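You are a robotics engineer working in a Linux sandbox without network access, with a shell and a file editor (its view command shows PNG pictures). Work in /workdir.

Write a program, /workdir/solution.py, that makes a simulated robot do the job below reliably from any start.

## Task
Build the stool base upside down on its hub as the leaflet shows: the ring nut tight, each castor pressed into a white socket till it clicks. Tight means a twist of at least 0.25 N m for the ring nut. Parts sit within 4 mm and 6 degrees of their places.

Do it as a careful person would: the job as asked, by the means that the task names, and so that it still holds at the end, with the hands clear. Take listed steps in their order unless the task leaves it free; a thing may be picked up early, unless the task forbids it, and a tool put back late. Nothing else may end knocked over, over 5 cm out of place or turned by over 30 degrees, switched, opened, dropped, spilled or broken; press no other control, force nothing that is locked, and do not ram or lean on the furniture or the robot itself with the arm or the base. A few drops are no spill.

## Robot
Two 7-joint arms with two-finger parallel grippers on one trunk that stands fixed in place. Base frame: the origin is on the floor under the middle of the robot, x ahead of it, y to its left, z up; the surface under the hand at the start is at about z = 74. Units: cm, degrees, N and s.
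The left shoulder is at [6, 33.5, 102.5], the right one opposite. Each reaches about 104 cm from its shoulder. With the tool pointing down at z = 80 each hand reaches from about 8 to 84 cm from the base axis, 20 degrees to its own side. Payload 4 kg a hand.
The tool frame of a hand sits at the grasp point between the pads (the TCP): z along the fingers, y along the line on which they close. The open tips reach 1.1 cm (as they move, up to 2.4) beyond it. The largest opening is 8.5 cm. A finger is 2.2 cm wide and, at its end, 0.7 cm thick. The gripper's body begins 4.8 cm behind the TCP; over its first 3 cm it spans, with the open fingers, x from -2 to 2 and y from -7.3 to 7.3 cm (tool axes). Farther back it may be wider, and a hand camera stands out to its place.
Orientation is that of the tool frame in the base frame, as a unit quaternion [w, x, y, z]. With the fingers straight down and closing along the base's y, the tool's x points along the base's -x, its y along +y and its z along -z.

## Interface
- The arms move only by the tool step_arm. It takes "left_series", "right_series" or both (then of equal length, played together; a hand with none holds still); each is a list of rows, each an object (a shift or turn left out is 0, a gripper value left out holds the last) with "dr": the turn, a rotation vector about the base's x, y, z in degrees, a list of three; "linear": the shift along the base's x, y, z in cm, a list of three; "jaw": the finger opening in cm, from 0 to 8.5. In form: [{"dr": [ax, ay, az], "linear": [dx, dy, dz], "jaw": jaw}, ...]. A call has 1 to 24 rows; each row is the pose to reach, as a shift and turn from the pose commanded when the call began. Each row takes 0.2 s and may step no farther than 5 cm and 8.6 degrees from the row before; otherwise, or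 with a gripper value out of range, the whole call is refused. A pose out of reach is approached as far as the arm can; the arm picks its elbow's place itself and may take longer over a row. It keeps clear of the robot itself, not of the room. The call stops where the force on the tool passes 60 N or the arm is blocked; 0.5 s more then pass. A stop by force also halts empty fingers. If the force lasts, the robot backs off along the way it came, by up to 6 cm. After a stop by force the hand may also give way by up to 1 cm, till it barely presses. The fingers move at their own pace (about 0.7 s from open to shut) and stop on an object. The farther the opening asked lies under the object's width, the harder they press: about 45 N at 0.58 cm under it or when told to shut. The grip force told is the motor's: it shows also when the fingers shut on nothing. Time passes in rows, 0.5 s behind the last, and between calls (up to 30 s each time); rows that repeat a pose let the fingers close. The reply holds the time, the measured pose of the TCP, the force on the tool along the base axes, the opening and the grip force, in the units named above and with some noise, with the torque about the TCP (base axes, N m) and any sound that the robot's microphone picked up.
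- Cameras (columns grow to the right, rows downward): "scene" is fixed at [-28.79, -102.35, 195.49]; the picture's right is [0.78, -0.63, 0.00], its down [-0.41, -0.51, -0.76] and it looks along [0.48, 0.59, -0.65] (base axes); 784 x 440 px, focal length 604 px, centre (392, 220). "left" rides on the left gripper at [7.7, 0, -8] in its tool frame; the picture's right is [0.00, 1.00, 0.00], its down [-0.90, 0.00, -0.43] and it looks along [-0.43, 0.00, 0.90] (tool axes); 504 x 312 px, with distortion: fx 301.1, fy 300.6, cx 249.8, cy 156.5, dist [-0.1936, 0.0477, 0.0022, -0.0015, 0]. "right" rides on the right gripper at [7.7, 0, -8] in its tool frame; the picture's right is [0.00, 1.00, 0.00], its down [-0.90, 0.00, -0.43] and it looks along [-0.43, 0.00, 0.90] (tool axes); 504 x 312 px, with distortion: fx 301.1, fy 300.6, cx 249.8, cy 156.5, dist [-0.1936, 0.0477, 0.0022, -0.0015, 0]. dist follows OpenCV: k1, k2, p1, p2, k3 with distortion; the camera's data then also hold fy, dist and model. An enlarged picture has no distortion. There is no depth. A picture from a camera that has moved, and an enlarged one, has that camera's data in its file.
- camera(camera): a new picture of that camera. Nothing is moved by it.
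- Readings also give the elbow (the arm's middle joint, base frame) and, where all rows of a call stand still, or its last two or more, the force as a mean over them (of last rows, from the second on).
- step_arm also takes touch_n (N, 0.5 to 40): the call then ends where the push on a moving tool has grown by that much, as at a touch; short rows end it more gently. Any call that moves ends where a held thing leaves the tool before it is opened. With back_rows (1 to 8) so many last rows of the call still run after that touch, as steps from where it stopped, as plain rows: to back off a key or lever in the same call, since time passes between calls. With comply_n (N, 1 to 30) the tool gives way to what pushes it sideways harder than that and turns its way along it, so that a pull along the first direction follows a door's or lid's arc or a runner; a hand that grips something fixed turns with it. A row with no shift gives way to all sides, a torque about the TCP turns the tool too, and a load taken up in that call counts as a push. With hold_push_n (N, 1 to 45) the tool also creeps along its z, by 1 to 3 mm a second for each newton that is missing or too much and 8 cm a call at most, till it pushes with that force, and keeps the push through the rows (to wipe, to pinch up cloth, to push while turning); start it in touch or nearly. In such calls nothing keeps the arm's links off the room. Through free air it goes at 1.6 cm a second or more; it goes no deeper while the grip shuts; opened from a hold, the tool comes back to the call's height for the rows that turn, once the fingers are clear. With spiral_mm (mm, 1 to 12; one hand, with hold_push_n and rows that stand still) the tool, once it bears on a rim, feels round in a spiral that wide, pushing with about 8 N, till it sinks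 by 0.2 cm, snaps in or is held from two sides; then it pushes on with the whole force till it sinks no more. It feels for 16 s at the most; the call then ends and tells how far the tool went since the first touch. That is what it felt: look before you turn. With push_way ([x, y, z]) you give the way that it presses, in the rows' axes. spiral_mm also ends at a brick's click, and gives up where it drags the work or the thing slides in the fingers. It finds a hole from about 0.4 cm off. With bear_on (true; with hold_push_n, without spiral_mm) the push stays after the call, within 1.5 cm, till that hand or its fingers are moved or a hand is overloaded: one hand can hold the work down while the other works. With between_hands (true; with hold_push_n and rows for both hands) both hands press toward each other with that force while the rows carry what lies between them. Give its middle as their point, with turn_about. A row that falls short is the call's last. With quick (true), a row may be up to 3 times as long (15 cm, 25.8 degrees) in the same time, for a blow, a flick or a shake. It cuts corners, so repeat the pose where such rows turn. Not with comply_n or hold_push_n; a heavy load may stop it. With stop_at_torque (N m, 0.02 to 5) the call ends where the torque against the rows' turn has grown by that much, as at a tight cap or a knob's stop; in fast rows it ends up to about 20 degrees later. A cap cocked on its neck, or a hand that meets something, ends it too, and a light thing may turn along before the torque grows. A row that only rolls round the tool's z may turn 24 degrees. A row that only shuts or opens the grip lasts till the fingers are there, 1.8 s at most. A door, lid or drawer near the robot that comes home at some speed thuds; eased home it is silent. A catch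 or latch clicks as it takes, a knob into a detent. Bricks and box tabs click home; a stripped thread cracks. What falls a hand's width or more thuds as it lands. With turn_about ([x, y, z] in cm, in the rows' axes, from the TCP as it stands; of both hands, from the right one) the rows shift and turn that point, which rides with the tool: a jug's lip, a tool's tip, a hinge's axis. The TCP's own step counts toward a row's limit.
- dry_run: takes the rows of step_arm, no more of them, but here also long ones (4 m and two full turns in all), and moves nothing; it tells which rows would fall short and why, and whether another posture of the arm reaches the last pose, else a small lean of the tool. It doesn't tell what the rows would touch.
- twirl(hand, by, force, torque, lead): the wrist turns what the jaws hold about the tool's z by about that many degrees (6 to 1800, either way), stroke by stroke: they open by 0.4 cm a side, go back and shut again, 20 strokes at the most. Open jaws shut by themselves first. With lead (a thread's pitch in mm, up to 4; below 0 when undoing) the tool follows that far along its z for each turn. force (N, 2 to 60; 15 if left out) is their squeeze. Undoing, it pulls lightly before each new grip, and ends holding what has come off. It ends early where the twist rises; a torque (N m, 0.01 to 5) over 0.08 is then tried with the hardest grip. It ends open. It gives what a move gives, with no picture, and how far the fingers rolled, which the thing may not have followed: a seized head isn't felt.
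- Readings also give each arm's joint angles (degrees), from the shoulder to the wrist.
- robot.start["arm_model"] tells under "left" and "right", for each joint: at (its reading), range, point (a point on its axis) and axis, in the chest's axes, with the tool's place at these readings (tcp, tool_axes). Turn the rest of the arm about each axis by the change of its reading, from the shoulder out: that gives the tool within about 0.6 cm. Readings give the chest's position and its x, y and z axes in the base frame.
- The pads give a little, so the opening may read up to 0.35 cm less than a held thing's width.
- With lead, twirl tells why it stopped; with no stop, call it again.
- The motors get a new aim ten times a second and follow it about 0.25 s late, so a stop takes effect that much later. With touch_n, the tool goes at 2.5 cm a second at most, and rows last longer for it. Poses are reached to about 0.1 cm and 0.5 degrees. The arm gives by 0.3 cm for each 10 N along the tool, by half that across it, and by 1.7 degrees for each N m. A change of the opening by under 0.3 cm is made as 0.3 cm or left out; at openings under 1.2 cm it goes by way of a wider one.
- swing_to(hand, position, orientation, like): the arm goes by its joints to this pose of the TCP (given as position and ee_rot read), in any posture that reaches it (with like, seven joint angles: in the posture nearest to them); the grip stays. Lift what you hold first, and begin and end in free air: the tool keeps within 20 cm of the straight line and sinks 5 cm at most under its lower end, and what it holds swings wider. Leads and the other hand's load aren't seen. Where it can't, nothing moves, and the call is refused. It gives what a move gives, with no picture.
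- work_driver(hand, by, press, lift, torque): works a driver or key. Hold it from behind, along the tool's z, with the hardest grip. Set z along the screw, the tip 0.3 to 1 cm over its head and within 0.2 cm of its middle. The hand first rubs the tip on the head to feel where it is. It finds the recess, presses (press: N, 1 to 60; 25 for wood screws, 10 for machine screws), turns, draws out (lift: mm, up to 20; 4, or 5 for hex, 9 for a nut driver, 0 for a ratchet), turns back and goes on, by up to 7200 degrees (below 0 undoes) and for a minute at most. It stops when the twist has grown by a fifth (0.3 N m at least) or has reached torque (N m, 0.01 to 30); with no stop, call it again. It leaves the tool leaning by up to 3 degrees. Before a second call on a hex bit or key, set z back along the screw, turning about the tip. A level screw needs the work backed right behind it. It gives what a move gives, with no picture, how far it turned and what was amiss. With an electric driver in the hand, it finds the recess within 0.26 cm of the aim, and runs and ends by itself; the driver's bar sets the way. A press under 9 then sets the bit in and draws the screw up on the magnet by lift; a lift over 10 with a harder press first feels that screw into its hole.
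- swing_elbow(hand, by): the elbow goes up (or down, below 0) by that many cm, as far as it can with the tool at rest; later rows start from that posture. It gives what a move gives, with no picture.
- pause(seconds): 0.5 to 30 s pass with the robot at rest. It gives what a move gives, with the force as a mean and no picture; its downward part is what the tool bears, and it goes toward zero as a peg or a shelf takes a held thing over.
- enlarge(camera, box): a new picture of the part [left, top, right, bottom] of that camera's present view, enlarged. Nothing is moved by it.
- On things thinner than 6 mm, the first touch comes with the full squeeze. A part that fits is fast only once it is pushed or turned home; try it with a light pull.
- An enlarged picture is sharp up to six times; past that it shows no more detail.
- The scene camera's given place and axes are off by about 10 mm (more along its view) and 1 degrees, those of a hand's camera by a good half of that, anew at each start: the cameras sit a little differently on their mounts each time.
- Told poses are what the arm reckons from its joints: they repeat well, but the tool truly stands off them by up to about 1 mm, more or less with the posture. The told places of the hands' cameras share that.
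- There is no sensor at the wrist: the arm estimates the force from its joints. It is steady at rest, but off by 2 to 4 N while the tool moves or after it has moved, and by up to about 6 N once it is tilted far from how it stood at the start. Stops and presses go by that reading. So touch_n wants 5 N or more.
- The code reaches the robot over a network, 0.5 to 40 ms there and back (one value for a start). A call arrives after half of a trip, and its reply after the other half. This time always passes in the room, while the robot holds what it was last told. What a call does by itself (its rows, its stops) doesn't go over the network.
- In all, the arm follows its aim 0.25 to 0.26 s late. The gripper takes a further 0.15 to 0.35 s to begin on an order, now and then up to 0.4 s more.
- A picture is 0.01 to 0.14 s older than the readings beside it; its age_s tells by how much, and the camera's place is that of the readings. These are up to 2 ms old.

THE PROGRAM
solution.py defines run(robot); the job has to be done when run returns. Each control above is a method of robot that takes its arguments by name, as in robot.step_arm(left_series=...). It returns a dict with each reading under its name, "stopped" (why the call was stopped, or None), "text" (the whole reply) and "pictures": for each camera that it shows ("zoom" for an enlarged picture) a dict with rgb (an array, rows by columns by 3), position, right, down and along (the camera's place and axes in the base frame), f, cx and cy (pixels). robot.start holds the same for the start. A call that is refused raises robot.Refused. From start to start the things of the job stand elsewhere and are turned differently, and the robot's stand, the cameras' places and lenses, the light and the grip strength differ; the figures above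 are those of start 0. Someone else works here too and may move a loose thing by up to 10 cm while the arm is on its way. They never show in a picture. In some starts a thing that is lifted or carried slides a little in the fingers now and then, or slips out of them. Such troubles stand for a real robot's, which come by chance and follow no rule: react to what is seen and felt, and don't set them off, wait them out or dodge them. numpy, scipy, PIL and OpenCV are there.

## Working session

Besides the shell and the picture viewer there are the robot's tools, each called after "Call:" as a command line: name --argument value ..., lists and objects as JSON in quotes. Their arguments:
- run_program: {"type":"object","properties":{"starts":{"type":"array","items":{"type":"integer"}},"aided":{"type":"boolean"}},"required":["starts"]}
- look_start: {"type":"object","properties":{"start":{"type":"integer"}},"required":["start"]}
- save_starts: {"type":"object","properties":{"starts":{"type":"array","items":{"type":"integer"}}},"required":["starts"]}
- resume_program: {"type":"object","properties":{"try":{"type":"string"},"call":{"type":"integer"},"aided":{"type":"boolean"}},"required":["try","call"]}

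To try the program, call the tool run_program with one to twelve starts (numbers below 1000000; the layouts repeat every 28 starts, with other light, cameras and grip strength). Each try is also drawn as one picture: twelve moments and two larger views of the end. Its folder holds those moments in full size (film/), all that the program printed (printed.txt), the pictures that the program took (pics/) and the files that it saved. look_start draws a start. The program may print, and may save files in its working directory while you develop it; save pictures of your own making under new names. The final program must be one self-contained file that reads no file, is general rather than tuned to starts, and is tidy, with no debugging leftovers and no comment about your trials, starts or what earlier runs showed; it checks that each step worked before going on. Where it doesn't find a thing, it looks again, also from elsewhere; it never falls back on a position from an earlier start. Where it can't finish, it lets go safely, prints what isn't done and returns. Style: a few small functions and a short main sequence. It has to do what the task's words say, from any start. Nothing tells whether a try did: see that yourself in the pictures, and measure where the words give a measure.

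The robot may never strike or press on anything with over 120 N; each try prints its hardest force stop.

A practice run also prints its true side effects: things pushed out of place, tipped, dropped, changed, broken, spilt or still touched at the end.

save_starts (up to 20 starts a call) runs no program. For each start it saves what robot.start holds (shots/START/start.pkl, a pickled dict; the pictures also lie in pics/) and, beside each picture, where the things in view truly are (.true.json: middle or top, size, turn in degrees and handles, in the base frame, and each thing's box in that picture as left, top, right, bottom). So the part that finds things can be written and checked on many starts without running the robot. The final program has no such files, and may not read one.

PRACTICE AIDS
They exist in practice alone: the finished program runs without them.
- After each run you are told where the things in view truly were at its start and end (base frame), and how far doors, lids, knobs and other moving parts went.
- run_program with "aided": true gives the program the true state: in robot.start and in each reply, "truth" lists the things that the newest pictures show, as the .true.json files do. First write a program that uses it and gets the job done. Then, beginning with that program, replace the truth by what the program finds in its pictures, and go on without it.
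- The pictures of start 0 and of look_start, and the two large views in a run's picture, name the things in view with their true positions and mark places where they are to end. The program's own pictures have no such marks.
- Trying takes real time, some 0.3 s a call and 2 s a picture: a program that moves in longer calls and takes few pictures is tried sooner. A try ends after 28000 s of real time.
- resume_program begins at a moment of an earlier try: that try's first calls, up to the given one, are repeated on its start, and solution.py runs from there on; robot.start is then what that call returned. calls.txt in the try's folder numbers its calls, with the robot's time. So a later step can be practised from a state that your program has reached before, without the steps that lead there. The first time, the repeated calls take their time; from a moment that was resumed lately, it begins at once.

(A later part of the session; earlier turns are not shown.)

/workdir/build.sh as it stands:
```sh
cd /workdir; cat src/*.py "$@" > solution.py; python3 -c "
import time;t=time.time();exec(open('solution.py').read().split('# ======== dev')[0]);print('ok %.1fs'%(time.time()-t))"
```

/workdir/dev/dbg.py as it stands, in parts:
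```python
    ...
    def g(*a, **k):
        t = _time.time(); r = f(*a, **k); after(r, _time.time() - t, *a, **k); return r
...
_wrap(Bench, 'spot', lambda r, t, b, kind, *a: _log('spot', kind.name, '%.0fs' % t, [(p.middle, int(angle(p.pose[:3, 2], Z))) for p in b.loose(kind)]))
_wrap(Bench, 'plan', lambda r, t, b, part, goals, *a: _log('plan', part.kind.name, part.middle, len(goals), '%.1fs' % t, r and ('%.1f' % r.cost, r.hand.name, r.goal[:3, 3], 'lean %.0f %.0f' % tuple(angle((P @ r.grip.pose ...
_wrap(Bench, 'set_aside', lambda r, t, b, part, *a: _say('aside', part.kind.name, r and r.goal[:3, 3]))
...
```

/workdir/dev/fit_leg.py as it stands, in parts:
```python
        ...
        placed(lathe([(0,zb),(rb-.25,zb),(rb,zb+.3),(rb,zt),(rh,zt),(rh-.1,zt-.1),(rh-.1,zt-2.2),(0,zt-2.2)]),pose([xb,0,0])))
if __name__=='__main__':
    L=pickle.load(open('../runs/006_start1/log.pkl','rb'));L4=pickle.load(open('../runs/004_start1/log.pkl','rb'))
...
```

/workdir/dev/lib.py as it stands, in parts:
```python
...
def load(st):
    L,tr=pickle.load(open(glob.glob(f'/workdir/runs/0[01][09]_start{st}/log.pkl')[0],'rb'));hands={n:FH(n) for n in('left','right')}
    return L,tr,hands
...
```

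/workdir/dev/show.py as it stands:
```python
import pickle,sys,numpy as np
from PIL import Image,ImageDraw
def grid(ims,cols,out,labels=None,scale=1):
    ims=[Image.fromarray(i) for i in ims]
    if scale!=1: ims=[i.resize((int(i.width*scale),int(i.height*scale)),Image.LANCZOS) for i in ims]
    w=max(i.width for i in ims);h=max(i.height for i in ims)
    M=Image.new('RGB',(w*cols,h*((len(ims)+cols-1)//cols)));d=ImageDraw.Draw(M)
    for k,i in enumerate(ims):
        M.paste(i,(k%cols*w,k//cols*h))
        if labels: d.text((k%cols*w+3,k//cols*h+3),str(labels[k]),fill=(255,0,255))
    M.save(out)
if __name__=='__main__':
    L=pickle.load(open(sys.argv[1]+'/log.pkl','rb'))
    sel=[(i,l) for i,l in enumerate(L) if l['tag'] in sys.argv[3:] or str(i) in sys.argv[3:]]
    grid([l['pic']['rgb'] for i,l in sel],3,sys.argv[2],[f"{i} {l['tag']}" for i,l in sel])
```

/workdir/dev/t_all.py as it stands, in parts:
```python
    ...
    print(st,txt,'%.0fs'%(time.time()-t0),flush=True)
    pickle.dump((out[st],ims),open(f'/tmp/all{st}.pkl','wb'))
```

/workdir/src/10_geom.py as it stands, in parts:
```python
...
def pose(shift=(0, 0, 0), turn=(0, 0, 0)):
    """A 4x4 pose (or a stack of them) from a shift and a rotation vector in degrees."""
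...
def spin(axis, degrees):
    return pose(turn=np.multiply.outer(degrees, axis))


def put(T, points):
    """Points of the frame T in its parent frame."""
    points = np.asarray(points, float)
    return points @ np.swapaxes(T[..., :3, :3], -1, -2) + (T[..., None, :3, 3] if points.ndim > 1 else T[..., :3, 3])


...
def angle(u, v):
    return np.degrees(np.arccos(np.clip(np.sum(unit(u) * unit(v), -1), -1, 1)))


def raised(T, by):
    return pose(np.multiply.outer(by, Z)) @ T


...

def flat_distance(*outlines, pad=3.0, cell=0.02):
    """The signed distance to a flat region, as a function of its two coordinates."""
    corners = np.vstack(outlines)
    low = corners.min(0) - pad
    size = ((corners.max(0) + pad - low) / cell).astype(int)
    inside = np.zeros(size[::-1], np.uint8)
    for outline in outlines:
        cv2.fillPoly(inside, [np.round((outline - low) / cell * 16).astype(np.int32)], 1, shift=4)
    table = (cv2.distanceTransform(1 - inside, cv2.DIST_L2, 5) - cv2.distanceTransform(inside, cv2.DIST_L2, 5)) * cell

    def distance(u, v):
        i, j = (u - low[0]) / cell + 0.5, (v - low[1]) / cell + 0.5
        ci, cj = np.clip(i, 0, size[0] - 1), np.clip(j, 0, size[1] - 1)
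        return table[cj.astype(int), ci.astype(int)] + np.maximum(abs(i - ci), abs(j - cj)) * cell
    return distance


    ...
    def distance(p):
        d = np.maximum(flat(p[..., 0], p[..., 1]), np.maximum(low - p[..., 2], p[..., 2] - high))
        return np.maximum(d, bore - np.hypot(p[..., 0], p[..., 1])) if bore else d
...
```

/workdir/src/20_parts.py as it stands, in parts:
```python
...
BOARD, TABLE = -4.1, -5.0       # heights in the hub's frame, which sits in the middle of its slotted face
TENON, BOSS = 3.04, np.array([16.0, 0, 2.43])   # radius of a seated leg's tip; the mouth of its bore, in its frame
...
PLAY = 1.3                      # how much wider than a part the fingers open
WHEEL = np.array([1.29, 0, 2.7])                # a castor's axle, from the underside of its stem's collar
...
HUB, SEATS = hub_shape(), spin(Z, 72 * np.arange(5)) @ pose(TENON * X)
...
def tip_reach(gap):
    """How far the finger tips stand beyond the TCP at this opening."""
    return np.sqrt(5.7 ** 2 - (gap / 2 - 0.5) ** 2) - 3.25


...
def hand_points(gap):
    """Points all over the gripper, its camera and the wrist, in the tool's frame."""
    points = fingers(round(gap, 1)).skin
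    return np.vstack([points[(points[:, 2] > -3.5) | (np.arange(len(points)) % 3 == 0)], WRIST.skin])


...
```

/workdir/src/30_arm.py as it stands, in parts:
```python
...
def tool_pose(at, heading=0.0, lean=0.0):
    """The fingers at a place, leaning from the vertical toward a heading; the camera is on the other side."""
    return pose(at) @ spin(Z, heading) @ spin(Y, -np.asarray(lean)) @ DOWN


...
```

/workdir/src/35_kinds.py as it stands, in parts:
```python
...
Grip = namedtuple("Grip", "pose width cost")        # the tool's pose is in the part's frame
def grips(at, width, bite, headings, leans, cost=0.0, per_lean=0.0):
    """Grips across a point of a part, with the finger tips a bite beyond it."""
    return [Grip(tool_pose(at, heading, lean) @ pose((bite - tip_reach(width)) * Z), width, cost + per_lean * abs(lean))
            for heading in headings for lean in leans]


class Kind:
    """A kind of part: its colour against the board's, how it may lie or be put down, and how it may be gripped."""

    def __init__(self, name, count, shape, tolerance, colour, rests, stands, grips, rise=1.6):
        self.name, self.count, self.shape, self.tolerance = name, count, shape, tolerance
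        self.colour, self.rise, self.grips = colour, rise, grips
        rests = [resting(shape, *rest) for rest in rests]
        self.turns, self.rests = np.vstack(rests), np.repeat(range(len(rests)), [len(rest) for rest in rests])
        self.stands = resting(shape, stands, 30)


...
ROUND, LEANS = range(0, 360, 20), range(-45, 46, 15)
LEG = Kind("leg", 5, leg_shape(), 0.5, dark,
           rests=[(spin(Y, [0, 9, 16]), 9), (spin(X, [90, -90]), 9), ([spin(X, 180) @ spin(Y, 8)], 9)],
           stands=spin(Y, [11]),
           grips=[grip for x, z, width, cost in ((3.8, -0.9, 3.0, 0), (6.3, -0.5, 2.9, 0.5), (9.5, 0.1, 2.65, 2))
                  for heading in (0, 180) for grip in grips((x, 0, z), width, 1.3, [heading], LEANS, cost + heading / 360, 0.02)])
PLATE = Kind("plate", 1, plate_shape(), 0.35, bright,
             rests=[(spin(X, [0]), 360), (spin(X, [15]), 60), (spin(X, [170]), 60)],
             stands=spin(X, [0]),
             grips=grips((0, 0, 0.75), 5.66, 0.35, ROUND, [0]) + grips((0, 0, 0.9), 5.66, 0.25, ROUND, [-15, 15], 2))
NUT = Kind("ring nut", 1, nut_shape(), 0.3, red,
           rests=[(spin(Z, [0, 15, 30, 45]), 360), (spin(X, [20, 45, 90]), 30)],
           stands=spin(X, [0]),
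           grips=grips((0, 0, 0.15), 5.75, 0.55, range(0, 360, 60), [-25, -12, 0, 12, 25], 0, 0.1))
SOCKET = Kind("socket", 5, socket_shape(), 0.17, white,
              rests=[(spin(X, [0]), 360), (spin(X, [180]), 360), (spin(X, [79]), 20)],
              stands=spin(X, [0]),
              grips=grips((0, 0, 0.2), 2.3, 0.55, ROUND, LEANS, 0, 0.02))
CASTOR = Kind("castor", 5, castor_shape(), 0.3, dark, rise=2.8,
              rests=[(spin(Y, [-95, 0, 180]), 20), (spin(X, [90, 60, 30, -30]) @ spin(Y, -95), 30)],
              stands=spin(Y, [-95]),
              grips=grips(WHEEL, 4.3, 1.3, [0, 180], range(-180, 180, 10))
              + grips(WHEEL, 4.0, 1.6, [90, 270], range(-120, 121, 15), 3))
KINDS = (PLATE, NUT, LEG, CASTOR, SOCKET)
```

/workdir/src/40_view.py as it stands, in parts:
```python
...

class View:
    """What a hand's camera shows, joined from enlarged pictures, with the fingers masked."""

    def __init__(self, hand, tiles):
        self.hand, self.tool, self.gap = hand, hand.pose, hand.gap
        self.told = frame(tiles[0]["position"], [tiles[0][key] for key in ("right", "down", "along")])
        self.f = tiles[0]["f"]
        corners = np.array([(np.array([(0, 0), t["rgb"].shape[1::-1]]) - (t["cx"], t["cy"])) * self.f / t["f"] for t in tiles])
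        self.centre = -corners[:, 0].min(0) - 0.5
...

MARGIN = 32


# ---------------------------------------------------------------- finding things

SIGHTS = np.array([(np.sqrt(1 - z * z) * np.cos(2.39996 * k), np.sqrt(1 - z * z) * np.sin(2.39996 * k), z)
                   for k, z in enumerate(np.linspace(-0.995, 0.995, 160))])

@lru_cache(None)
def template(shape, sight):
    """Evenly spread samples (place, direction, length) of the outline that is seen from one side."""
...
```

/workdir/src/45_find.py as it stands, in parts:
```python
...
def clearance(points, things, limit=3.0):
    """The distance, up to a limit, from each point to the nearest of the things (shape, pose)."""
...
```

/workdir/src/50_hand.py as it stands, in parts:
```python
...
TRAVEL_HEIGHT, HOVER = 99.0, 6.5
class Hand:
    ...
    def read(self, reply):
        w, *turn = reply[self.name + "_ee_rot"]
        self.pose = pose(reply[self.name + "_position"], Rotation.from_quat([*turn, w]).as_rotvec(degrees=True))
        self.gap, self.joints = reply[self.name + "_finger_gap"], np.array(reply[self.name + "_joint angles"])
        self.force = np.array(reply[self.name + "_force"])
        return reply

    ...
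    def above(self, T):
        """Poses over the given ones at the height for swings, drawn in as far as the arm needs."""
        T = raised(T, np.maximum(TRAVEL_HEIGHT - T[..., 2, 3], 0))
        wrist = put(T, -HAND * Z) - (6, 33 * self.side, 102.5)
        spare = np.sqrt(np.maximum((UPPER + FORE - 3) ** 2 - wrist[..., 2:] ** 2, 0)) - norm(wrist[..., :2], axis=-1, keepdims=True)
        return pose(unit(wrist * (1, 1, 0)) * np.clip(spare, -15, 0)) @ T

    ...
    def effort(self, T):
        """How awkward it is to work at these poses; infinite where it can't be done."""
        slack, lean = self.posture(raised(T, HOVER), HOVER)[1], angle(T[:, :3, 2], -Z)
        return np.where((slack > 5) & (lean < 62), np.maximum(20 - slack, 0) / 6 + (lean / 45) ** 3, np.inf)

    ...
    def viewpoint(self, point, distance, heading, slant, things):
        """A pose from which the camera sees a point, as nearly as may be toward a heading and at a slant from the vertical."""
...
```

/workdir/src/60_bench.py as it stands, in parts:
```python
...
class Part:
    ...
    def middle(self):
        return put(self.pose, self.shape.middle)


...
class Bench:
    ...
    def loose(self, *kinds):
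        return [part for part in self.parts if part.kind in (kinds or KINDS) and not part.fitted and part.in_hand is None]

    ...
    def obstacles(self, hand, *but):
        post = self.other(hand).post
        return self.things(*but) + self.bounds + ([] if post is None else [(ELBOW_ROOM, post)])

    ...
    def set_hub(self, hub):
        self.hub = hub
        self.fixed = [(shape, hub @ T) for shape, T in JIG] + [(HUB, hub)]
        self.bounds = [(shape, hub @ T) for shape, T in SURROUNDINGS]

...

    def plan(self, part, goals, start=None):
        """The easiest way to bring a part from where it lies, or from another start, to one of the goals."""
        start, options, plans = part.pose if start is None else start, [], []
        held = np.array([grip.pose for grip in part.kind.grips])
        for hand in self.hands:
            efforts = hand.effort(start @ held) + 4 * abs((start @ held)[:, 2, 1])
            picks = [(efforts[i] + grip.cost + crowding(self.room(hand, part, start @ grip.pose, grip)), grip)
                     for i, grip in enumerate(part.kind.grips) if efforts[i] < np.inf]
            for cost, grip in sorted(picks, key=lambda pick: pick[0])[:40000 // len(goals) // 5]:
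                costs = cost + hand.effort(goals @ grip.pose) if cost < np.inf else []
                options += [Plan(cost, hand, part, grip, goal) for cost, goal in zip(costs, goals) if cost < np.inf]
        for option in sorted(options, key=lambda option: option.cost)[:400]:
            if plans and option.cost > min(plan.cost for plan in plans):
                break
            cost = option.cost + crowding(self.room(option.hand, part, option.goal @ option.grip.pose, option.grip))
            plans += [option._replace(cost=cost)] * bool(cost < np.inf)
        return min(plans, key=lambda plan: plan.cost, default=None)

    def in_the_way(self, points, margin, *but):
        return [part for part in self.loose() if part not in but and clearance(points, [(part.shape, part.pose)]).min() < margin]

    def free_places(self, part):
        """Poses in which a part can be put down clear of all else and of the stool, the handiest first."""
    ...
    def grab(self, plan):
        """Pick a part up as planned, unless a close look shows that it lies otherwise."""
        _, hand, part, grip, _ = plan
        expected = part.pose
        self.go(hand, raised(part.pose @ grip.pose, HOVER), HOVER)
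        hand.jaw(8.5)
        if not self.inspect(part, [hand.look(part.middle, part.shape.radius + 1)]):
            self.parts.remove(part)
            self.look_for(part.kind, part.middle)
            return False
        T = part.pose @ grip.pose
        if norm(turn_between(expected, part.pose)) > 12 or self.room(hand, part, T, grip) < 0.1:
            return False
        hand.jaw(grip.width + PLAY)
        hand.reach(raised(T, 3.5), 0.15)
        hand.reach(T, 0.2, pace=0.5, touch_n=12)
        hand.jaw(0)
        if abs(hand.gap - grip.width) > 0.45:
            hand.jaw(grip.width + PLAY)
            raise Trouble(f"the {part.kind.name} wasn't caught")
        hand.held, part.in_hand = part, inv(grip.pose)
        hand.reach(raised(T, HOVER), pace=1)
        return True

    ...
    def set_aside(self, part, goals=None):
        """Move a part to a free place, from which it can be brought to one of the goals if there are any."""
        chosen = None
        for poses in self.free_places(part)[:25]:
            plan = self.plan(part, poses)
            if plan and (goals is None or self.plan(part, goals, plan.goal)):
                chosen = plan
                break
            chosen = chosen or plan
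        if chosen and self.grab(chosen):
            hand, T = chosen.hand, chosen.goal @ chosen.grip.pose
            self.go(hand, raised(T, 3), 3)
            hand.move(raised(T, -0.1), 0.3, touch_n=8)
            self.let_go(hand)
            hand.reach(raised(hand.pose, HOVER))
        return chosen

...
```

```bash
cd /workdir/dev; cat > t_plan.py <<'E'
from lib import *
class R:
    Refused=KeyError
    start=pickle.load(open('/workdir/shots/0/start.pkl','rb'))
cal=pickle.load(open('cal.pkl','rb'))
K={'leg':LEG,'plate':PLATE,'nut':NUT,'castor':CASTOR,'socket':SOCKET}
def mk(st):
    b=Bench(R);b.set_hub(cal[st][0]);at=b.hub[:3,3]
    for h in b.hands: h.post=h.viewpoint(at+2*Z,57,-72*h.side,56,b.bounds)
    b.parts=[Part(K[n],T) for n,T,s in pickle.load(open(f'/tmp/all{st}.pkl','rb'))[0]];return b
def d(p,part): return '-' if p is None else '%s%.1f(%.0f,%.0f)'%(p.hand.name[0],p.cost,angle((part.pose@p.grip.pose)[:3,2],-Z),angle((p.goal@p.grip.pose)[:3,2],-Z))
if __name__=='__main__':
  for st in map(int,sys.argv[1:]):
    b=mk(st);t=time.time();print(st,'posts',[h.post[:3,3] for h in b.hands],'block',[p.kind.name for p in b.in_the_way(put(b.hub@SEATS,LEG.shape.skin),2)])
    print(' leg',[' '.join(d(b.plan(p,s[None]),p) for s in b.hub@SEATS) for p in b.loose(LEG)],'%.0fs'%(time.time()-t));t=time.time()
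    for p,s in zip(b.loose(LEG),b.hub@SEATS): p.pose=s;p.fitted=True
    yaws=spin(Z,np.arange(0,360,15))
    for k,z in((PLATE,0),(NUT,3.8)): print(' ',k.name,[d(b.plan(p,raised(b.hub,z)@yaws),p) for p in b.loose(k)],end='')
    print()
    for k,z in((SOCKET,1.),(CASTOR,.41)):
        print(' ',k.name,[' '.join(d(b.plan(p,s@pose(BOSS+z*Z)@yaws),p) for s in b.hub@SEATS) for p in b.loose(k)],'%.0fs'%(time.time()-t));t=time.time()
    p=b.loose(CASTOR)[0];f=b.free_places(p);print(len(f),f[0][0,:3,3],d(b.plan(p,f[0]),p),'%.0fs'%(time.time()-t))
E
python3 t_plan.py 0 > /tmp/a.txt 2>&1 & python3 t_plan.py 1; wait; cat /tmp/a.txt
```

```text
1 posts [array([ 56.2 ,  46.81, 109.85]), array([ 56.2 , -22.76, 109.85])] block []
 leg ['- - - - -', 'l2.0(15,15) l1.4(1,0) l0.6(1,0) l0.6(1,0) l1.6(1,0)', 'l2.0(15,15) l1.4(0,0) l0.6(0,0) l0.6(0,0) l1.6(0,0)', 'l2.0(15,15) l1.4(0,0) l0.6(0,0) l0.6(0,0) l1.6(0,0)', 'l2.3(20,30) l2.3(20,30) l3.7(6,15) l2.9(6,15) l2.3(20,30)'] 4s
  plate ['r4.6(15,15)']  ring nut ['r6.1(12,12)']
  socket ['r6.0(34,45) l6.0(28,30) r2.7(19,30) r2.7(19,30) r2.7(19,30)', 'r6.7(43,45) r6.7(43,45) r1.6(12,15) r1.6(12,15) r1.6(12,15)', 'r6.6(47,45) r6.6(47,45) r1.2(17,15) r1.2(17,15) r1.2(17,15)', 'r6.6(45,45) r6.6(45,45) r1.4(17,15) r1.4(17,15) r1.4(17,15)', 'r6.0(33,45) r6.0(33,45) r3.5(18,30) r3.5(18,30) r3.5(18,30)'] 17s
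  castor ['r3.8(50,50) r3.8(50,50) r3.8(50,50) r3.8(50,50) r3.8(50,50)', 'r5.7(38,60) r5.7(38,60) r5.7(38,60) r5.7(38,60) r5.7(38,60)', 'r4.4(48,50) r4.4(48,50) r4.4(48,50) r4.4(48,50) r4.4(48,50)', '- - - - -'] 3s
77 [53.1  13.44 75.84] l1.5(10,15) 1s
0 posts [array([ 56.2 ,  41.77, 109.9 ]), array([ 56.2, -27.8, 109.9])] block []
 leg ['l1.9(15,15) l1.4(1,0) l0.6(1,0) l0.6(1,0) l1.9(15,15)', 'l1.9(15,15) l1.4(1,0) l0.6(1,0) l0.6(1,0) l1.9(15,15)', 'l2.1(5,15) l1.7(11,0) l0.9(11,0) l0.9(11,0) l2.1(5,15)', '- l2.5(26,15) l1.6(26,15) l1.6(26,15) -', '- - - - -'] 5s
  plate ['r4.3(15,15)']  ring nut ['r3.6(12,12)']
  socket ['r5.7(45,45) r5.7(45,45) r1.4(15,15) r1.4(15,15) r1.4(15,15)', 'r5.6(45,45) r5.6(45,45) r1.2(15,15) r1.2(15,15) r1.2(15,15)', 'r5.6(45,45) r5.6(45,45) r1.2(15,15) r1.2(15,15) r1.2(15,15)', '- - r1.4(16,15) r1.4(16,15) r1.4(16,15)', 'r5.7(45,45) r5.7(45,45) r1.3(15,15) r1.3(15,15) r1.3(15,15)'] 20s
  castor ['r4.2(39,40) r3.4(39,40) r0.1(11,10) r0.1(1,0) r0.3(19,20)', '- - - - -', '- - - - -', '- - - - -', 'r4.2(38,60) r4.2(38,60) r4.2(38,60) r4.2(38,60) r4.2(38,60)'] 5s
73 [53.1   8.38 75.89] - 1s
```

```bash
cd /workdir/dev; cat > t_why.py <<'E'
from t_plan import *
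import lib
def why(b,part):
    print(part.kind.name,part.middle,'x',part.pose[:3,0],'z',part.pose[:3,2])
    held=np.array([g.pose for g in part.kind.grips])
    for h in b.hands:
        e=h.effort(part.pose@held);out=[]
        for i in np.flatnonzero(e<np.inf):
            T=part.pose@held[i];g=part.kind.grips[i];poses=np.array([T,raised(T,HOVER),h.above(T)]);pts=put(poses,hand_points(g.width+PLAY))
            O=b.obstacles(h,part);c=[clearance(pts,[o],1.5).min() for o in O];k=int(np.argmin(c))
            out.append('%d:%.0f e%.1f c%.1f@%s'%(i,angle(T[:3,2],-Z),e[i],c[k],next((K.name for K in KINDS if K.shape is O[k][0]),k-len(O) if k>=len(b.fixed) else k)))
        print(' ',h.name,' | '.join(out[:16]))
if __name__=='__main__':
  for st in map(int,sys.argv[2:]):
    b=mk(st);kind=K[sys.argv[1]]
    for p in b.loose(kind):
        goals=b.hub@SEATS if kind is LEG else b.hub@SEATS[2]@pose(BOSS+.4*Z)@spin(Z,np.arange(0,360,15))
        if not b.plan(p,goals): print(st,end=' ');why(b,p)
E
python3 t_why.py leg 0 1 2 3 4 5 6 7 8 9 10 11 12 15 > /tmp/a.txt 2>&1 & python3 t_why.py castor 0 1 2 3; wait; cat /tmp/a.txt
```

```text
0 castor [ 66.62 -29.25  76.94] x [ 0.03  0.01 -1.  ] z [0.04 1.   0.01]
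  left 21:60 e4.8 c-5.2@-1 | 22:50 e3.6 c-6.4@-1 | 50:50 e3.6 c-3.5@-1 | 51:60 e4.8 c-2.0@-1
  right 21:60 e4.2 c-0.2@castor | 22:50 e2.3 c-0.2@castor | 23:40 e0.8 c-0.2@castor | 24:30 e0.3 c-0.2@castor | 25:20 e0.1 c-0.2@castor | 26:10 e0.0 c-0.2@castor | 27:2 e0.0 c-0.1@castor | 28:11 e0.0 c-0.2@castor | 29:21 e0.1 c-0.2@castor | 30:31 e0.3 c-0.2@castor | 31:40 e0.7 c-0.1@castor | 32:50 e1.4 c-0.0@socket | 33:60 e3.1 c-0.3@0 | 39:60 e3.1 c-0.1@socket | 40:50 e1.4 c-0.1@socket | 41:40 e0.7 c-0.1@castor
0 castor [ 52.8  -22.16  77.13] x [-0.34 -0.67  0.66] z [-0.28 -0.6  -0.75]
  left 0:41 e0.8 c-6.2@-1 | 1:31 e1.2 c-7.2@-1 | 2:21 e0.9 c-7.0@-1 | 3:11 e1.1 c-6.8@-1 | 34:61 e3.8 c-2.6@-1 | 35:51 e1.9 c-4.3@-1 | 36:41 e0.8 c-3.2@-1 | 37:51 e1.9 c-1.9@-1 | 38:61 e3.8 c-1.0@0 | 69:11 e1.1 c-5.2@-1 | 70:21 e0.9 c-5.7@-1 | 71:31 e1.2 c-4.6@-1
  right 0:41 e2.5 c0.6@plate | 1:31 e0.9 c0.6@plate | 2:21 e0.1 c0.7@plate | 3:11 e0.0 c0.7@castor | 4:1 e0.0 c0.2@castor | 5:9 e0.0 c0.0@castor | 6:19 e0.1 c-0.1@castor | 7:29 e0.3 c-0.1@castor | 8:39 e0.6 c-0.1@castor | 9:49 e1.3 c-0.0@castor | 10:59 e2.2 c-0.5@0 | 36:41 e2.5 c0.7@plate | 62:59 e2.2 c0.1@castor | 63:49 e1.3 c-0.0@castor | 64:39 e0.7 c-0.1@castor | 65:29 e0.3 c-0.1@castor
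1 castor [ 61.47 -26.06  76.82] x [ 0.72 -0.07  0.69] z [ 0.68 -0.11 -0.72]
  left 0:44 e0.9 c-12.4@-1 | 1:34 e1.3 c-12.2@-1 | 2:24 e1.8 c-11.0@-1 | 35:54 e1.7 c-12.2@-1 | 36:44 e0.9 c-11.0@-1 | 37:54 e1.7 c-9.7@-1 | 70:24 e1.8 c-11.3@-1 | 71:34 e1.3 c-12.1@-1
  right 0:44 e0.9 c-0.7@7 | 1:34 e0.4 c-0.7@7 | 2:24 e0.1 c-0.7@7 | 3:14 e0.0 c-0.7@7 | 4:4 e0.0 c-0.7@7 | 5:6 e0.0 c-0.6@7 | 6:16 e1.7 c-0.6@7 | 35:54 e2.7 c-0.8@7 | 36:44 e0.9 c-0.6@7 | 37:54 e2.7 c-0.6@7 | 66:16 e2.0 c-0.6@7 | 67:6 e0.0 c-0.6@7 | 68:4 e0.0 c-0.7@7 | 69:14 e0.7 c-0.7@7 | 70:24 e0.1 c-0.7@7 | 71:34 e0.4 c-0.6@7
2 castor [ 62.22 -12.99  76.64] x [ 0.16 -0.09  0.98] z [ 0.88 -0.44 -0.19]
  left 2:59 e2.3 c-1.2@12 | 3:49 e1.3 c0.3@0 | 4:39 e0.7 c0.3@0 | 5:29 e0.3 c0.4@0 | 6:19 e0.1 c0.4@0 | 7:9 e0.8 c0.5@0 | 65:9 e0.8 c0.5@0 | 66:19 e0.1 c0.4@0 | 67:29 e0.8 c0.4@0 | 68:39 e0.7 c0.0@12 | 69:49 e1.3 c-0.4@12 | 70:59 e2.3 c-1.0@0
  right 2:59 e2.3 c-1.2@12 | 3:49 e1.3 c0.3@0 | 4:39 e0.7 c0.3@0 | 5:29 e0.3 c0.4@0 | 6:19 e0.1 c0.4@0 | 7:9 e0.0 c0.5@0 | 8:1 e0.0 c0.6@0 | 9:11 e0.1 c0.5@0 | 10:21 e1.9 c0.4@0 | 62:21 e1.9 c0.4@0 | 63:11 e0.1 c0.5@0 | 64:1 e0.0 c0.6@0 | 65:9 e0.0 c0.5@0 | 66:19 e0.1 c0.4@0 | 67:29 e0.3 c0.4@0 | 68:39 e0.7 c0.0@12
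2 castor [ 59.51 -48.08  76.03] x [0.14 0.03 0.99] z [ 0.99 -0.09 -0.14]
  left 
  right 3:52 e2.9 c-0.1@6 | 4:42 e1.0 c0.5@2 | 5:32 e0.4 c0.5@0 | 6:22 e0.1 c0.6@0 | 7:12 e0.0 c0.7@0 | 8:3 e0.0 c0.8@0 | 9:8 e0.0 c0.7@0 | 10:18 e2.0 c0.6@0 | 62:18 e2.0 c0.6@0 | 63:8 e0.8 c0.7@0 | 64:3 e0.4 c0.8@0 | 65:12 e0.0 c0.7@0 | 66:22 e0.1 c0.6@0 | 67:32 e0.4 c0.5@0 | 68:42 e1.0 c0.4@2 | 69:52 e2.9 c-0.1@6
2 castor [ 78.08 -46.29  76.11] x [0.01 0.15 0.99] z [ 0.34  0.93 -0.14]
  left 
  right 4:42 e3.0 c0.6@socket | 5:32 e2.3 c0.6@0 | 6:22 e2.1 c0.7@0 | 7:12 e2.3 c0.8@0 | 65:12 e2.3 c0.8@0 | 66:22 e2.1 c0.7@0 | 67:32 e2.3 c0.6@0 | 68:42 e3.0 c-0.7@-3
2 castor [ 52.72 -34.37  78.97] x [-0.58  0.81 -0.04] z [-0.   -0.05 -1.  ]
  left 2:22 e1.5 c-7.9@-1 | 3:32 e0.8 c-9.1@-1 | 4:42 e1.5 c-7.6@-1 | 5:52 e1.7 c-6.3@-1 | 67:52 e1.7 c-8.8@-1 | 68:42 e0.8 c-10.2@-1 | 69:32 e0.4 c-11.4@-1 | 70:22 e1.5 c-10.1@-1
  right 0:3 e0.0 c0.8@8 | 1:12 e0.0 c0.7@8 | 2:22 e0.1 c0.6@8 | 3:32 e0.4 c0.5@8 | 4:42 e0.8 c0.5@8 | 5:52 e1.5 c0.5@8 | 31:48 e3.7 c0.5@8 | 32:38 e1.7 c0.5@8 | 33:28 e0.3 c0.5@8 | 34:18 e0.1 c0.6@5 | 35:8 e0.0 c0.7@5 | 36:3 e0.0 c0.8@8 | 37:8 e0.0 c0.7@5 | 38:18 e0.1 c0.6@5 | 39:28 e0.3 c0.6@8 | 40:38 e1.7 c0.5@8
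3 castor [62.7  -9.97 76.79] x [ 0.15 -0.02  0.99] z [ 0.94 -0.32 -0.15]
  left 2:62 e2.6 c-1.2@12 | 3:52 e1.5 c-0.2@12 | 4:42 e0.8 c0.4@0 | 5:32 e0.3 c0.4@0 | 6:22 e0.1 c0.5@0 | 7:12 e0.5 c0.6@0 | 8:2 e1.4 c0.7@0 | 64:2 e1.4 c0.7@0 | 65:12 e0.9 c0.6@0 | 66:22 e0.3 c0.5@0 | 67:32 e0.3 c0.4@0 | 68:42 e0.8 c0.1@12 | 69:52 e1.5 c-0.2@12 | 70:62 e2.6 c-0.8@0
  right 2:62 e2.6 c-1.2@12 | 3:52 e1.5 c-0.2@12 | 4:42 e0.8 c0.4@0 | 5:32 e0.3 c0.4@0 | 6:22 e0.1 c0.5@0 | 7:12 e0.0 c0.6@0 | 8:2 e0.0 c0.7@0 | 9:9 e0.8 c0.6@0 | 10:19 e2.0 c0.5@0 | 62:19 e2.0 c0.5@0 | 63:9 e0.8 c0.6@0 | 64:2 e0.0 c0.7@0 | 65:12 e0.0 c0.6@0 | 66:22 e0.1 c0.5@0 | 67:32 e0.3 c0.4@0 | 68:42 e0.8 c0.1@12
3 castor [ 81.78 -32.06  76.96] x [0.02 0.12 0.99] z [ 0.46  0.88 -0.11]
  left 
  right 3:53 e2.6 c0.6@0 | 4:43 e1.4 c0.6@0 | 5:33 e1.2 c0.6@0 | 6:24 e1.0 c0.6@0 | 66:24 e1.0 c0.6@0 | 67:33 e1.2 c0.6@0 | 68:43 e1.4 c0.5@0 | 69:53 e2.6 c0.4@0
3 castor [ 65.93 -36.06  76.91] x [ 0.13 -0.07  0.99] z [ 0.91 -0.39 -0.15]
  left 2:62 e4.2 c-11.4@-1 | 3:52 e3.1 c-11.2@-1 | 69:52 e3.1 c-9.3@-1 | 70:62 e4.2 c-7.7@-1
  right 2:62 e2.6 c-1.3@castor | 3:52 e1.5 c-0.9@castor | 4:42 e0.8 c-0.5@3 | 5:32 e0.3 c-0.5@3 | 6:22 e0.1 c-0.5@3 | 7:12 e0.0 c-0.5@3 | 8:2 e0.0 c-0.5@3 | 9:9 e0.4 c-0.5@3 | 10:19 e2.2 c-0.5@3 | 62:19 e2.2 c-0.5@3 | 63:9 e0.5 c-0.5@3 | 64:2 e0.8 c-0.4@3 | 65:12 e0.2 c-0.5@3 | 66:22 e0.1 c-0.4@3 | 67:32 e0.3 c-0.4@3 | 68:42 e0.8 c-0.5@3
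0 leg [84.25 -9.01 76.87] x [ 0.64 -0.75 -0.19] z [ 0.17 -0.11  0.98]
  left 6:34 e1.3 c0.9@0 | 7:34 e1.3 c0.9@0 | 20:34 e1.9 c0.8@0 | 21:34 e1.9 c0.8@0
  right 
1 leg [84.59 25.81 76.71] x [-0.   -0.98 -0.18] z [ 0.08 -0.18  0.98]
  left 
  right 
4 leg [84.58 21.11 76.93] x [ 0.3   0.93 -0.19] z [0.12 0.16 0.98]
  left 
  right 
10 leg [79.47 38.34 76.75] x [ 0.03  0.98 -0.19] z [0.08 0.19 0.98]
  left 
  right 
12 leg [81.99  3.74 76.84] x [-0.04 -0.98 -0.18] z [ 0.1  -0.19  0.98]
  left 
  right 
15 leg [84.6  14.29 76.96] x [ 0.52  0.83 -0.19] z [0.16 0.13 0.98]
  left 
  right 
```

```bash
cd /workdir; python3 - <<'E'
p='src/35_kinds.py';s=open(p).read()
a=s.index('Grip = ');b=s.index('class Kind')
s=s[:a]+'''Grip = namedtuple("Grip", "pose width cost exact")      # the tool's pose is in the part's frame


def grips(at, width, bite, headings, leans, cost=0.0, per_lean=0.0, exact=True, turn=(0, 0, 0)):
    """Grips across a point of a part, with the finger tips a bite beyond it; only exact ones do for fitting it."""
    return [Grip(pose(at, turn) @ tool_pose((0, 0, 0), heading, lean) @ pose((bite - tip_reach(width)) * Z),
                 width, cost + per_lean * abs(lean), exact) for heading in headings for lean in leans]


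def leg_grips():
    for x, z, width, cost in ((3.8, -0.9, 3.0, 0), (6.3, -0.5, 2.9, 0.5), (9.5, 0.1, 2.65, 2)):
        for heading in (0, 180):
            yield from grips((x, 0, z), width, 1.3, [heading], LEANS, cost + heading / 360, 0.02)
        for skew in (-22, -12, 12, 22):
            yield from grips((x, 0, z - 0.2), width + 0.3, 1.3, [0, 180], [-25, -10, 10], abs(skew) / 4, 0, False, skew * X)


def castor_grips():
    all_round = range(-180, 180, 8)
    yield from grips(WHEEL, 4.3, 1.3, [0, 180], all_round)
    yield from grips(WHEEL, 4.3, 0.6, [0, 180], all_round, 1.5)
    yield from grips(WHEEL, 4.3, -0.5, [0, 180], all_round[::2], 3, exact=False)
    yield from grips(WHEEL, 4.0, 1.6, [90, 270], range(-120, 121, 15), 3)


'''+s[b:]
a=s.index('           grips=[grip for x');b=s.index('PLATE = ')
s=s[:a]+'           grips=leg_grips())\n'+s[b:]
a=s.index('              grips=grips(WHEEL');b=s.index('KINDS = ')
s=s[:a]+'              grips=castor_grips())\n'+s[b:]
s=s.replace("self.colour, self.rise, self.grips = colour, rise, grips","self.colour, self.rise = colour, rise\n        self.grips = [grip for grip in grips if shape.distance(put(grip.pose, hand_points(grip.width + PLAY))).min() > 0.05]")
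open(p,'w').write(s)
p='src/60_bench.py';s=open(p).read()
s=s.replace("def plan(self, part, goals, start=None):","def plan(self, part, goals, start=None, exact=True):")
s=s.replace("if efforts[i] < np.inf]","if efforts[i] < np.inf and grip.exact >= exact]")
s=s.replace("plan = self.plan(part, poses)\n","plan = self.plan(part, poses, exact=False)\n")
s=s.replace("if abs(hand.gap - grip.width) > 0.45:","if abs(hand.gap - grip.width) > (0.35 if grip.exact else 0.7):")
open(p,'w').write(s)
p='dev/dbg.py';s=open(p).read()
s=s.replace("b, part, goals, *a:","b, part, goals, *a, **k:")
open(p,'w').write(s)
E
bash build.sh dev/dbg.py; cd dev; cat > t_k.py <<'E'
from t_plan import *
print([(k.name,len(k.grips)) for k in KINDS])
for st in map(int,sys.argv[1:]):
    b=mk(st);out=''
    for p in b.loose():
        f=b.free_places(p)[0] if 0 else put(b.hub,(-14,0,BOARD));q=b.plan(p,pose(f)@p.kind.stands,exact=False)
        if q is None or q.cost>6: out+=' %s%s %s'%(p.kind.name,p.middle.round(),d(q,p))
    print(st,out,flush=True)
E
python3 t_k.py 0 1 2 3 4 5 6 > /tmp/a.txt 2>&1 & python3 t_k.py 7 8 9 10 11 12 15; wait; cat /tmp/a.txt
```

```text
Traceback (most recent call last):
  File "/workdir/dev/t_k.py", line 1, in <module>
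    from t_plan import *
  File "/workdir/dev/t_plan.py", line 1, in <module>
    from lib import *
  File "/workdir/dev/lib.py", line 3, in <module>
    for f in sorted(glob.glob('/workdir/src/*.py')): exec(compile(open(f).read(),f,'exec'))
                                                     ~~~~^^^^^^^^^^^^^^^^^^^^^^^^^^^^^^^^^^
  File "/workdir/src/35_kinds.py", line 65, in <module>
    LEG = Kind("leg", 5, leg_shape(), 0.5, dark,
  File "/workdir/src/35_kinds.py", line 42, in __init__
    self.grips = [grip for grip in grips if shape.distance(put(grip.pose, hand_points(grip.width + PLAY))).min() > 0.05]
                                                                          ~~~~~~~~~~~^^^^^^^^^^^^^^^^^^^
  File "/workdir/src/20_parts.py", line 109, in hand_points
    points = fingers(round(gap, 1)).skin
             ^^^^^^^^^^^^^^^^^^^^^^^^^^^
  File "/workdir/src/10_geom.py", line 174, in skin
    p = np.vstack([self.corners, p[abs(self.distance(p)) < 0.03]])
                   ^^^^^^^^^^^^
  File "/workdir/src/10_geom.py", line 164, in corners
    return self.edges[np.unique((self.edges[:, :3] @ SIGHTS[::3].T).argmax(0)), :3]
                                                     ^^^^^^
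NameError: name 'SIGHTS' is not definedTraceback (most recent call last):
  File "<string>", line 2, in <module>
    import time;t=time.time();exec(open('solution.py').read().split('# ======== dev')[0]);print('ok %.1fs'%(time.time()-t))
                              ~~~~^^^^^^^^^^^^^^^^^^^^^^^^^^^^^^^^^^^^^^^^^^^^^^^^^^^^^^^
  File "<string>", line 425, in <module>
  File "<string>", line 402, in __init__
  File "<string>", line 307, in hand_points
    val = self.func(instance)
  File "<string>", line 174, in skin
    val = self.func(instance)
  File "<string>", line 164, in corners
NameError: name 'SIGHTS' is not defined
Traceback (most recent call last):
  File "/workdir/dev/t_k.py", line 1, in <module>
    from t_plan import *
  File "/workdir/dev/t_plan.py", line 1, in <module>
    from lib import *
  File "/workdir/dev/lib.py", line 3, in <module>
    for f in sorted(glob.glob('/workdir/src/*.py')): exec(compile(open(f).read(),f,'exec'))
                                                     ~~~~^^^^^^^^^^^^^^^^^^^^^^^^^^^^^^^^^^
  File "/workdir/src/35_kinds.py", line 65, in <module>
    LEG = Kind("leg", 5, leg_shape(), 0.5, dark,
  File "/workdir/src/35_kinds.py", line 42, in __init__
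    self.grips = [grip for grip in grips if shape.distance(put(grip.pose, hand_points(grip.width + PLAY))).min() > 0.05]
                                                                          ~~~~~~~~~~~^^^^^^^^^^^^^^^^^^^
  File "/workdir/src/20_parts.py", line 109, in hand_points
    points = fingers(round(gap, 1)).skin
             ^^^^^^^^^^^^^^^^^^^^^^^^^^^
  File "/workdir/src/10_geom.py", line 174, in skin
    p = np.vstack([self.corners, p[abs(self.distance(p)) < 0.03]])
                   ^^^^^^^^^^^^
  File "/workdir/src/10_geom.py", line 164, in corners
    return self.edges[np.unique((self.edges[:, :3] @ SIGHTS[::3].T).argmax(0)), :3]
                                                     ^^^^^^
NameError: name 'SIGHTS' is not defined
```

Call:
run_program --starts '[2,3]' --aided true

```text
start 2: the program crashed; ended at 0 s after 0 calls; force stops 0; side effects: none; picture: runs/011_start2/film.png
truly, at the start (base frame, cm): stool leg middle [50.6, 30.2, 76.8], turned 86.0 degrees; white socket middle [59.8, -34.9, 76.1], turned -95.0 degrees; stool leg middle [56.3, 34.8, 77.8], turned 90.0 degrees; white socket middle [63.7, -34.8, 76.1], turned -73.0 degrees; stool leg middle [62.4, 34.8, 77.8], turned 90.0 degrees; white socket middle [82.2, -34.6, 76.1], turned 33.0 degrees; stool leg middle [68.5, 34.8, 77.8], turned 90.0 degrees; white socket middle [47.9, -45.6, 75.2], turned -170.0 degrees; stool leg middle [83.0, 29.7, 76.8], turned 120.0 degrees; white socket middle [72.4, -48.9, 75.2], turned 168.0 degrees; clamp plate middle [50.3, -19.0, 75.4], turned -83.0 degrees; stool castor middle [61.1, -12.5, 76.9], turned -32.0 degrees; stool castor middle [53.1, -34.8, 77.8], turned 126.0 degrees; stool castor middle [58.1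, -48.1, 76.0], turned -3.0 degrees; stool castor middle [65.6, -29.2, 76.9], turned 108.0 degrees; stool castor middle [77.7, -47.7, 76.0], turned 71.0 degrees
truly, at the end (base frame, cm): stool leg middle [50.6, 30.2, 76.8], turned 86.0 degrees; white socket middle [59.8, -34.9, 76.1], turned -95.0 degrees; stool leg middle [56.3, 34.8, 77.8], turned 90.0 degrees; white socket middle [63.7, -34.8, 76.1], turned -73.0 degrees; stool leg middle [62.4, 34.8, 77.8], turned 90.0 degrees; white socket middle [82.2, -34.6, 76.1], turned 33.0 degrees; stool leg middle [68.5, 34.8, 77.8], turned 90.0 degrees; white socket middle [47.9, -45.6, 75.2], turned -170.0 degrees; stool leg middle [83.0, 29.7, 76.8], turned 120.0 degrees; white socket middle [72.4, -48.9, 75.2], turned 168.0 degrees; clamp plate middle [50.3, -19.0, 75.4], turned -83.0 degrees; stool castor middle [61.1, -12.5, 76.9], turned -32.0 degrees; stool castor middle [53.1, -34.8, 77.8], turned 126.0 degrees; stool castor middle [58.1, -48.1, 76.0], turned -3.0 degrees; stool castor middle [65.6, -29.2, 76.9], turned 108.0 degrees; stool castor middle [77.7, -47.7, 76.0], turned 71.0 degrees
Traceback (most recent call last):
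  File "solution.py", line 425, in <module>
    LEG = Kind("leg", 5, leg_shape(), 0.5, dark,
  File "solution.py", line 402, in __init__
    self.grips = [grip for grip in grips if shape.distance(put(grip.pose, hand_points(grip.width + PLAY))).min() > 0.05]
                                                                          ~~~~~~~~~~~^^^^^^^^^^^^^^^^^^^
  File "solution.py", line 307, in hand_points
    points = fingers(round(gap, 1)).skin
             ^^^^^^^^^^^^^^^^^^^^^^^^^^^
  File "solution.py", line 174, in skin
    p = np.vstack([self.corners, p[abs(self.distance(p)) < 0.03]])
                   ^^^^^^^^^^^^
  File "solution.py", line 164, in corners
    return self.edges[np.unique((self.edges[:, :3] @ SIGHTS[::3].T).argmax(0)), :3]
                                                     ^^^^^^
NameError: name 'SIGHTS' is not defined

start 3: the program crashed; ended at 0 s after 0 calls; force stops 0; side effects: none; picture: runs/011_start3/film.png
truly, at the start (base frame, cm): stool leg middle [50.2, 34.8, 77.8], turned 90.0 degrees; white socket middle [67.7, -22.4, 76.1], turned -1.0 degrees; stool leg middle [56.3, 34.8, 77.8], turned 90.0 degrees; white socket middle [73.2, -22.2, 76.1], turned 102.0 degrees; stool leg middle [62.4, 34.8, 77.8], turned 90.0 degrees; white socket middle [68.7, -27.1, 76.1], turned -97.0 degrees; stool leg middle [81.0, 14.3, 76.8], turned -135.0 degrees; white socket middle [79.5, -41.6, 76.1], turned -6.0 degrees; stool leg middle [73.8, 35.4, 77.8], turned 76.0 degrees; white socket middle [63.6, -15.9, 76.1], turned -63.0 degrees; clamp plate middle [54.5, -22.8, 75.4], turned -90.0 degrees; stool castor middle [61.4, -9.5, 76.9], turned -12.0 degrees; stool castor middle [56.3, -32.0, 77.8], turned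 -63.0 degrees; stool castor middle [67.2, -46.5, 76.0], turned -171.0 degrees; stool castor middle [81.2, -33.2, 76.9], turned 58.0 degrees; stool castor middle [64.8, -35.5, 76.9], turned -29.0 degrees
truly, at the end (base frame, cm): stool leg middle [50.2, 34.8, 77.8], turned 90.0 degrees; white socket middle [67.7, -22.4, 76.1], turned -1.0 degrees; stool leg middle [56.3, 34.8, 77.8], turned 90.0 degrees; white socket middle [73.2, -22.2, 76.1], turned 102.0 degrees; stool leg middle [62.4, 34.8, 77.8], turned 90.0 degrees; white socket middle [68.7, -27.1, 76.1], turned -97.0 degrees; stool leg middle [81.0, 14.3, 76.8], turned -135.0 degrees; white socket middle [79.5, -41.6, 76.1], turned -6.0 degrees; stool leg middle [73.8, 35.4, 77.8], turned 76.0 degrees; white socket middle [63.6, -15.9, 76.1], turned -63.0 degrees; clamp plate middle [54.5, -22.8, 75.4], turned -90.0 degrees; stool castor middle [61.4, -9.5, 76.9], turned -12.0 degrees; stool castor middle [56.3, -32.0, 77.8], turned -63.0 degrees; stool castor middle [67.2, -46.5, 76.0], turned -171.0 degrees; stool castor middle [81.2, -33.2, 76.9], turned 58.0 degrees; stool castor middle [64.8, -35.5, 76.9], turned -29.0 degrees
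Traceback (most recent call last):
  File "solution.py", line 425, in <module>
    LEG = Kind("leg", 5, leg_shape(), 0.5, dark,
  File "solution.py", line 402, in __init__
    self.grips = [grip for grip in grips if shape.distance(put(grip.pose, hand_points(grip.width + PLAY))).min() > 0.05]
                                                                          ~~~~~~~~~~~^^^^^^^^^^^^^^^^^^^
  File "solution.py", line 307, in hand_points
    points = fingers(round(gap, 1)).skin
             ^^^^^^^^^^^^^^^^^^^^^^^^^^^
  File "solution.py", line 174, in skin
    p = np.vstack([self.corners, p[abs(self.distance(p)) < 0.03]])
                   ^^^^^^^^^^^^
  File "solution.py", line 164, in corners
    return self.edges[np.unique((self.edges[:, :3] @ SIGHTS[::3].T).argmax(0)), :3]
                                                     ^^^^^^
NameError: name 'SIGHTS' is not defined
```

```bash
cd /workdir; python3 - <<'E'
p='src/40_view.py';s=open(p).read()
a=s.index('SIGHTS = ');b=s.index('@lru_cache(None)\ndef template');blk=s[a:b];s=s[:a]+s[b:]
s=s.replace('MARGIN = 32\n\n\n','').replace('class View:','MARGIN = 32         # pixels of padding round the tables of a view\n\n\nclass View:')
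open(p,'w').write(s)
p='src/10_geom.py';s=open(p).read()
s=s.replace('def flat_distance',blk.replace('160))])','160))])      # directions spread evenly all round')+'def flat_distance')
open(p,'w').write(s)
E
bash build.sh dev/dbg.py; cd dev; python3 t_k.py 0 1 2 3 4 5 6 > /tmp/a.txt 2>&1 & cd /workdir/dev; python3 t_k.py 7 8 9 10 11 12 15; wait; cat /tmp/a.txt
```

```text
ok 2.4s
[('plate', 54), ('ring nut', 30), ('leg', 112), ('castor', 260), ('socket', 126)]
7  castor[ 59. -30.  80.] - castor[ 67. -37.  76.] - socket[ 66. -42.  75.] -
8  castor[ 58. -36.  76.] r6.3(17,3)
9  castor[58.  2. 77.] - castor[ 51. -26.  78.] -
10  castor[ 59. -23.  80.] -
11  castor[ 54. -53.  76.] - castor[ 59. -38.  80.] -
12  leg[82.  4. 77.] -
15  leg[85. 14. 77.] - castor[ 59. -43.  80.] - castor[ 57. -47.  77.] - castor[ 79. -56.  76.] - castor[ 58. -56.  76.] -
[('plate', 54), ('ring nut', 30), ('leg', 112), ('castor', 260), ('socket', 126)]
0  castor[ 59. -28.  80.] - castor[ 67. -29.  77.] -
1  leg[85. 26. 77.] -
2 
3  castor[ 56. -33.  79.] -
4  leg[85. 21. 77.] - castor[ 59. -38.  80.] - castor[ 52. -53.  76.] - castor[ 46. -39.  76.] r6.6(45,43)
5  socket[ 75. -50.  75.] -
6  castor[ 59. -23.  80.] - castor[ 60. -40.  76.] r6.9(41,61) castor[ 52. -23.  80.] -
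```

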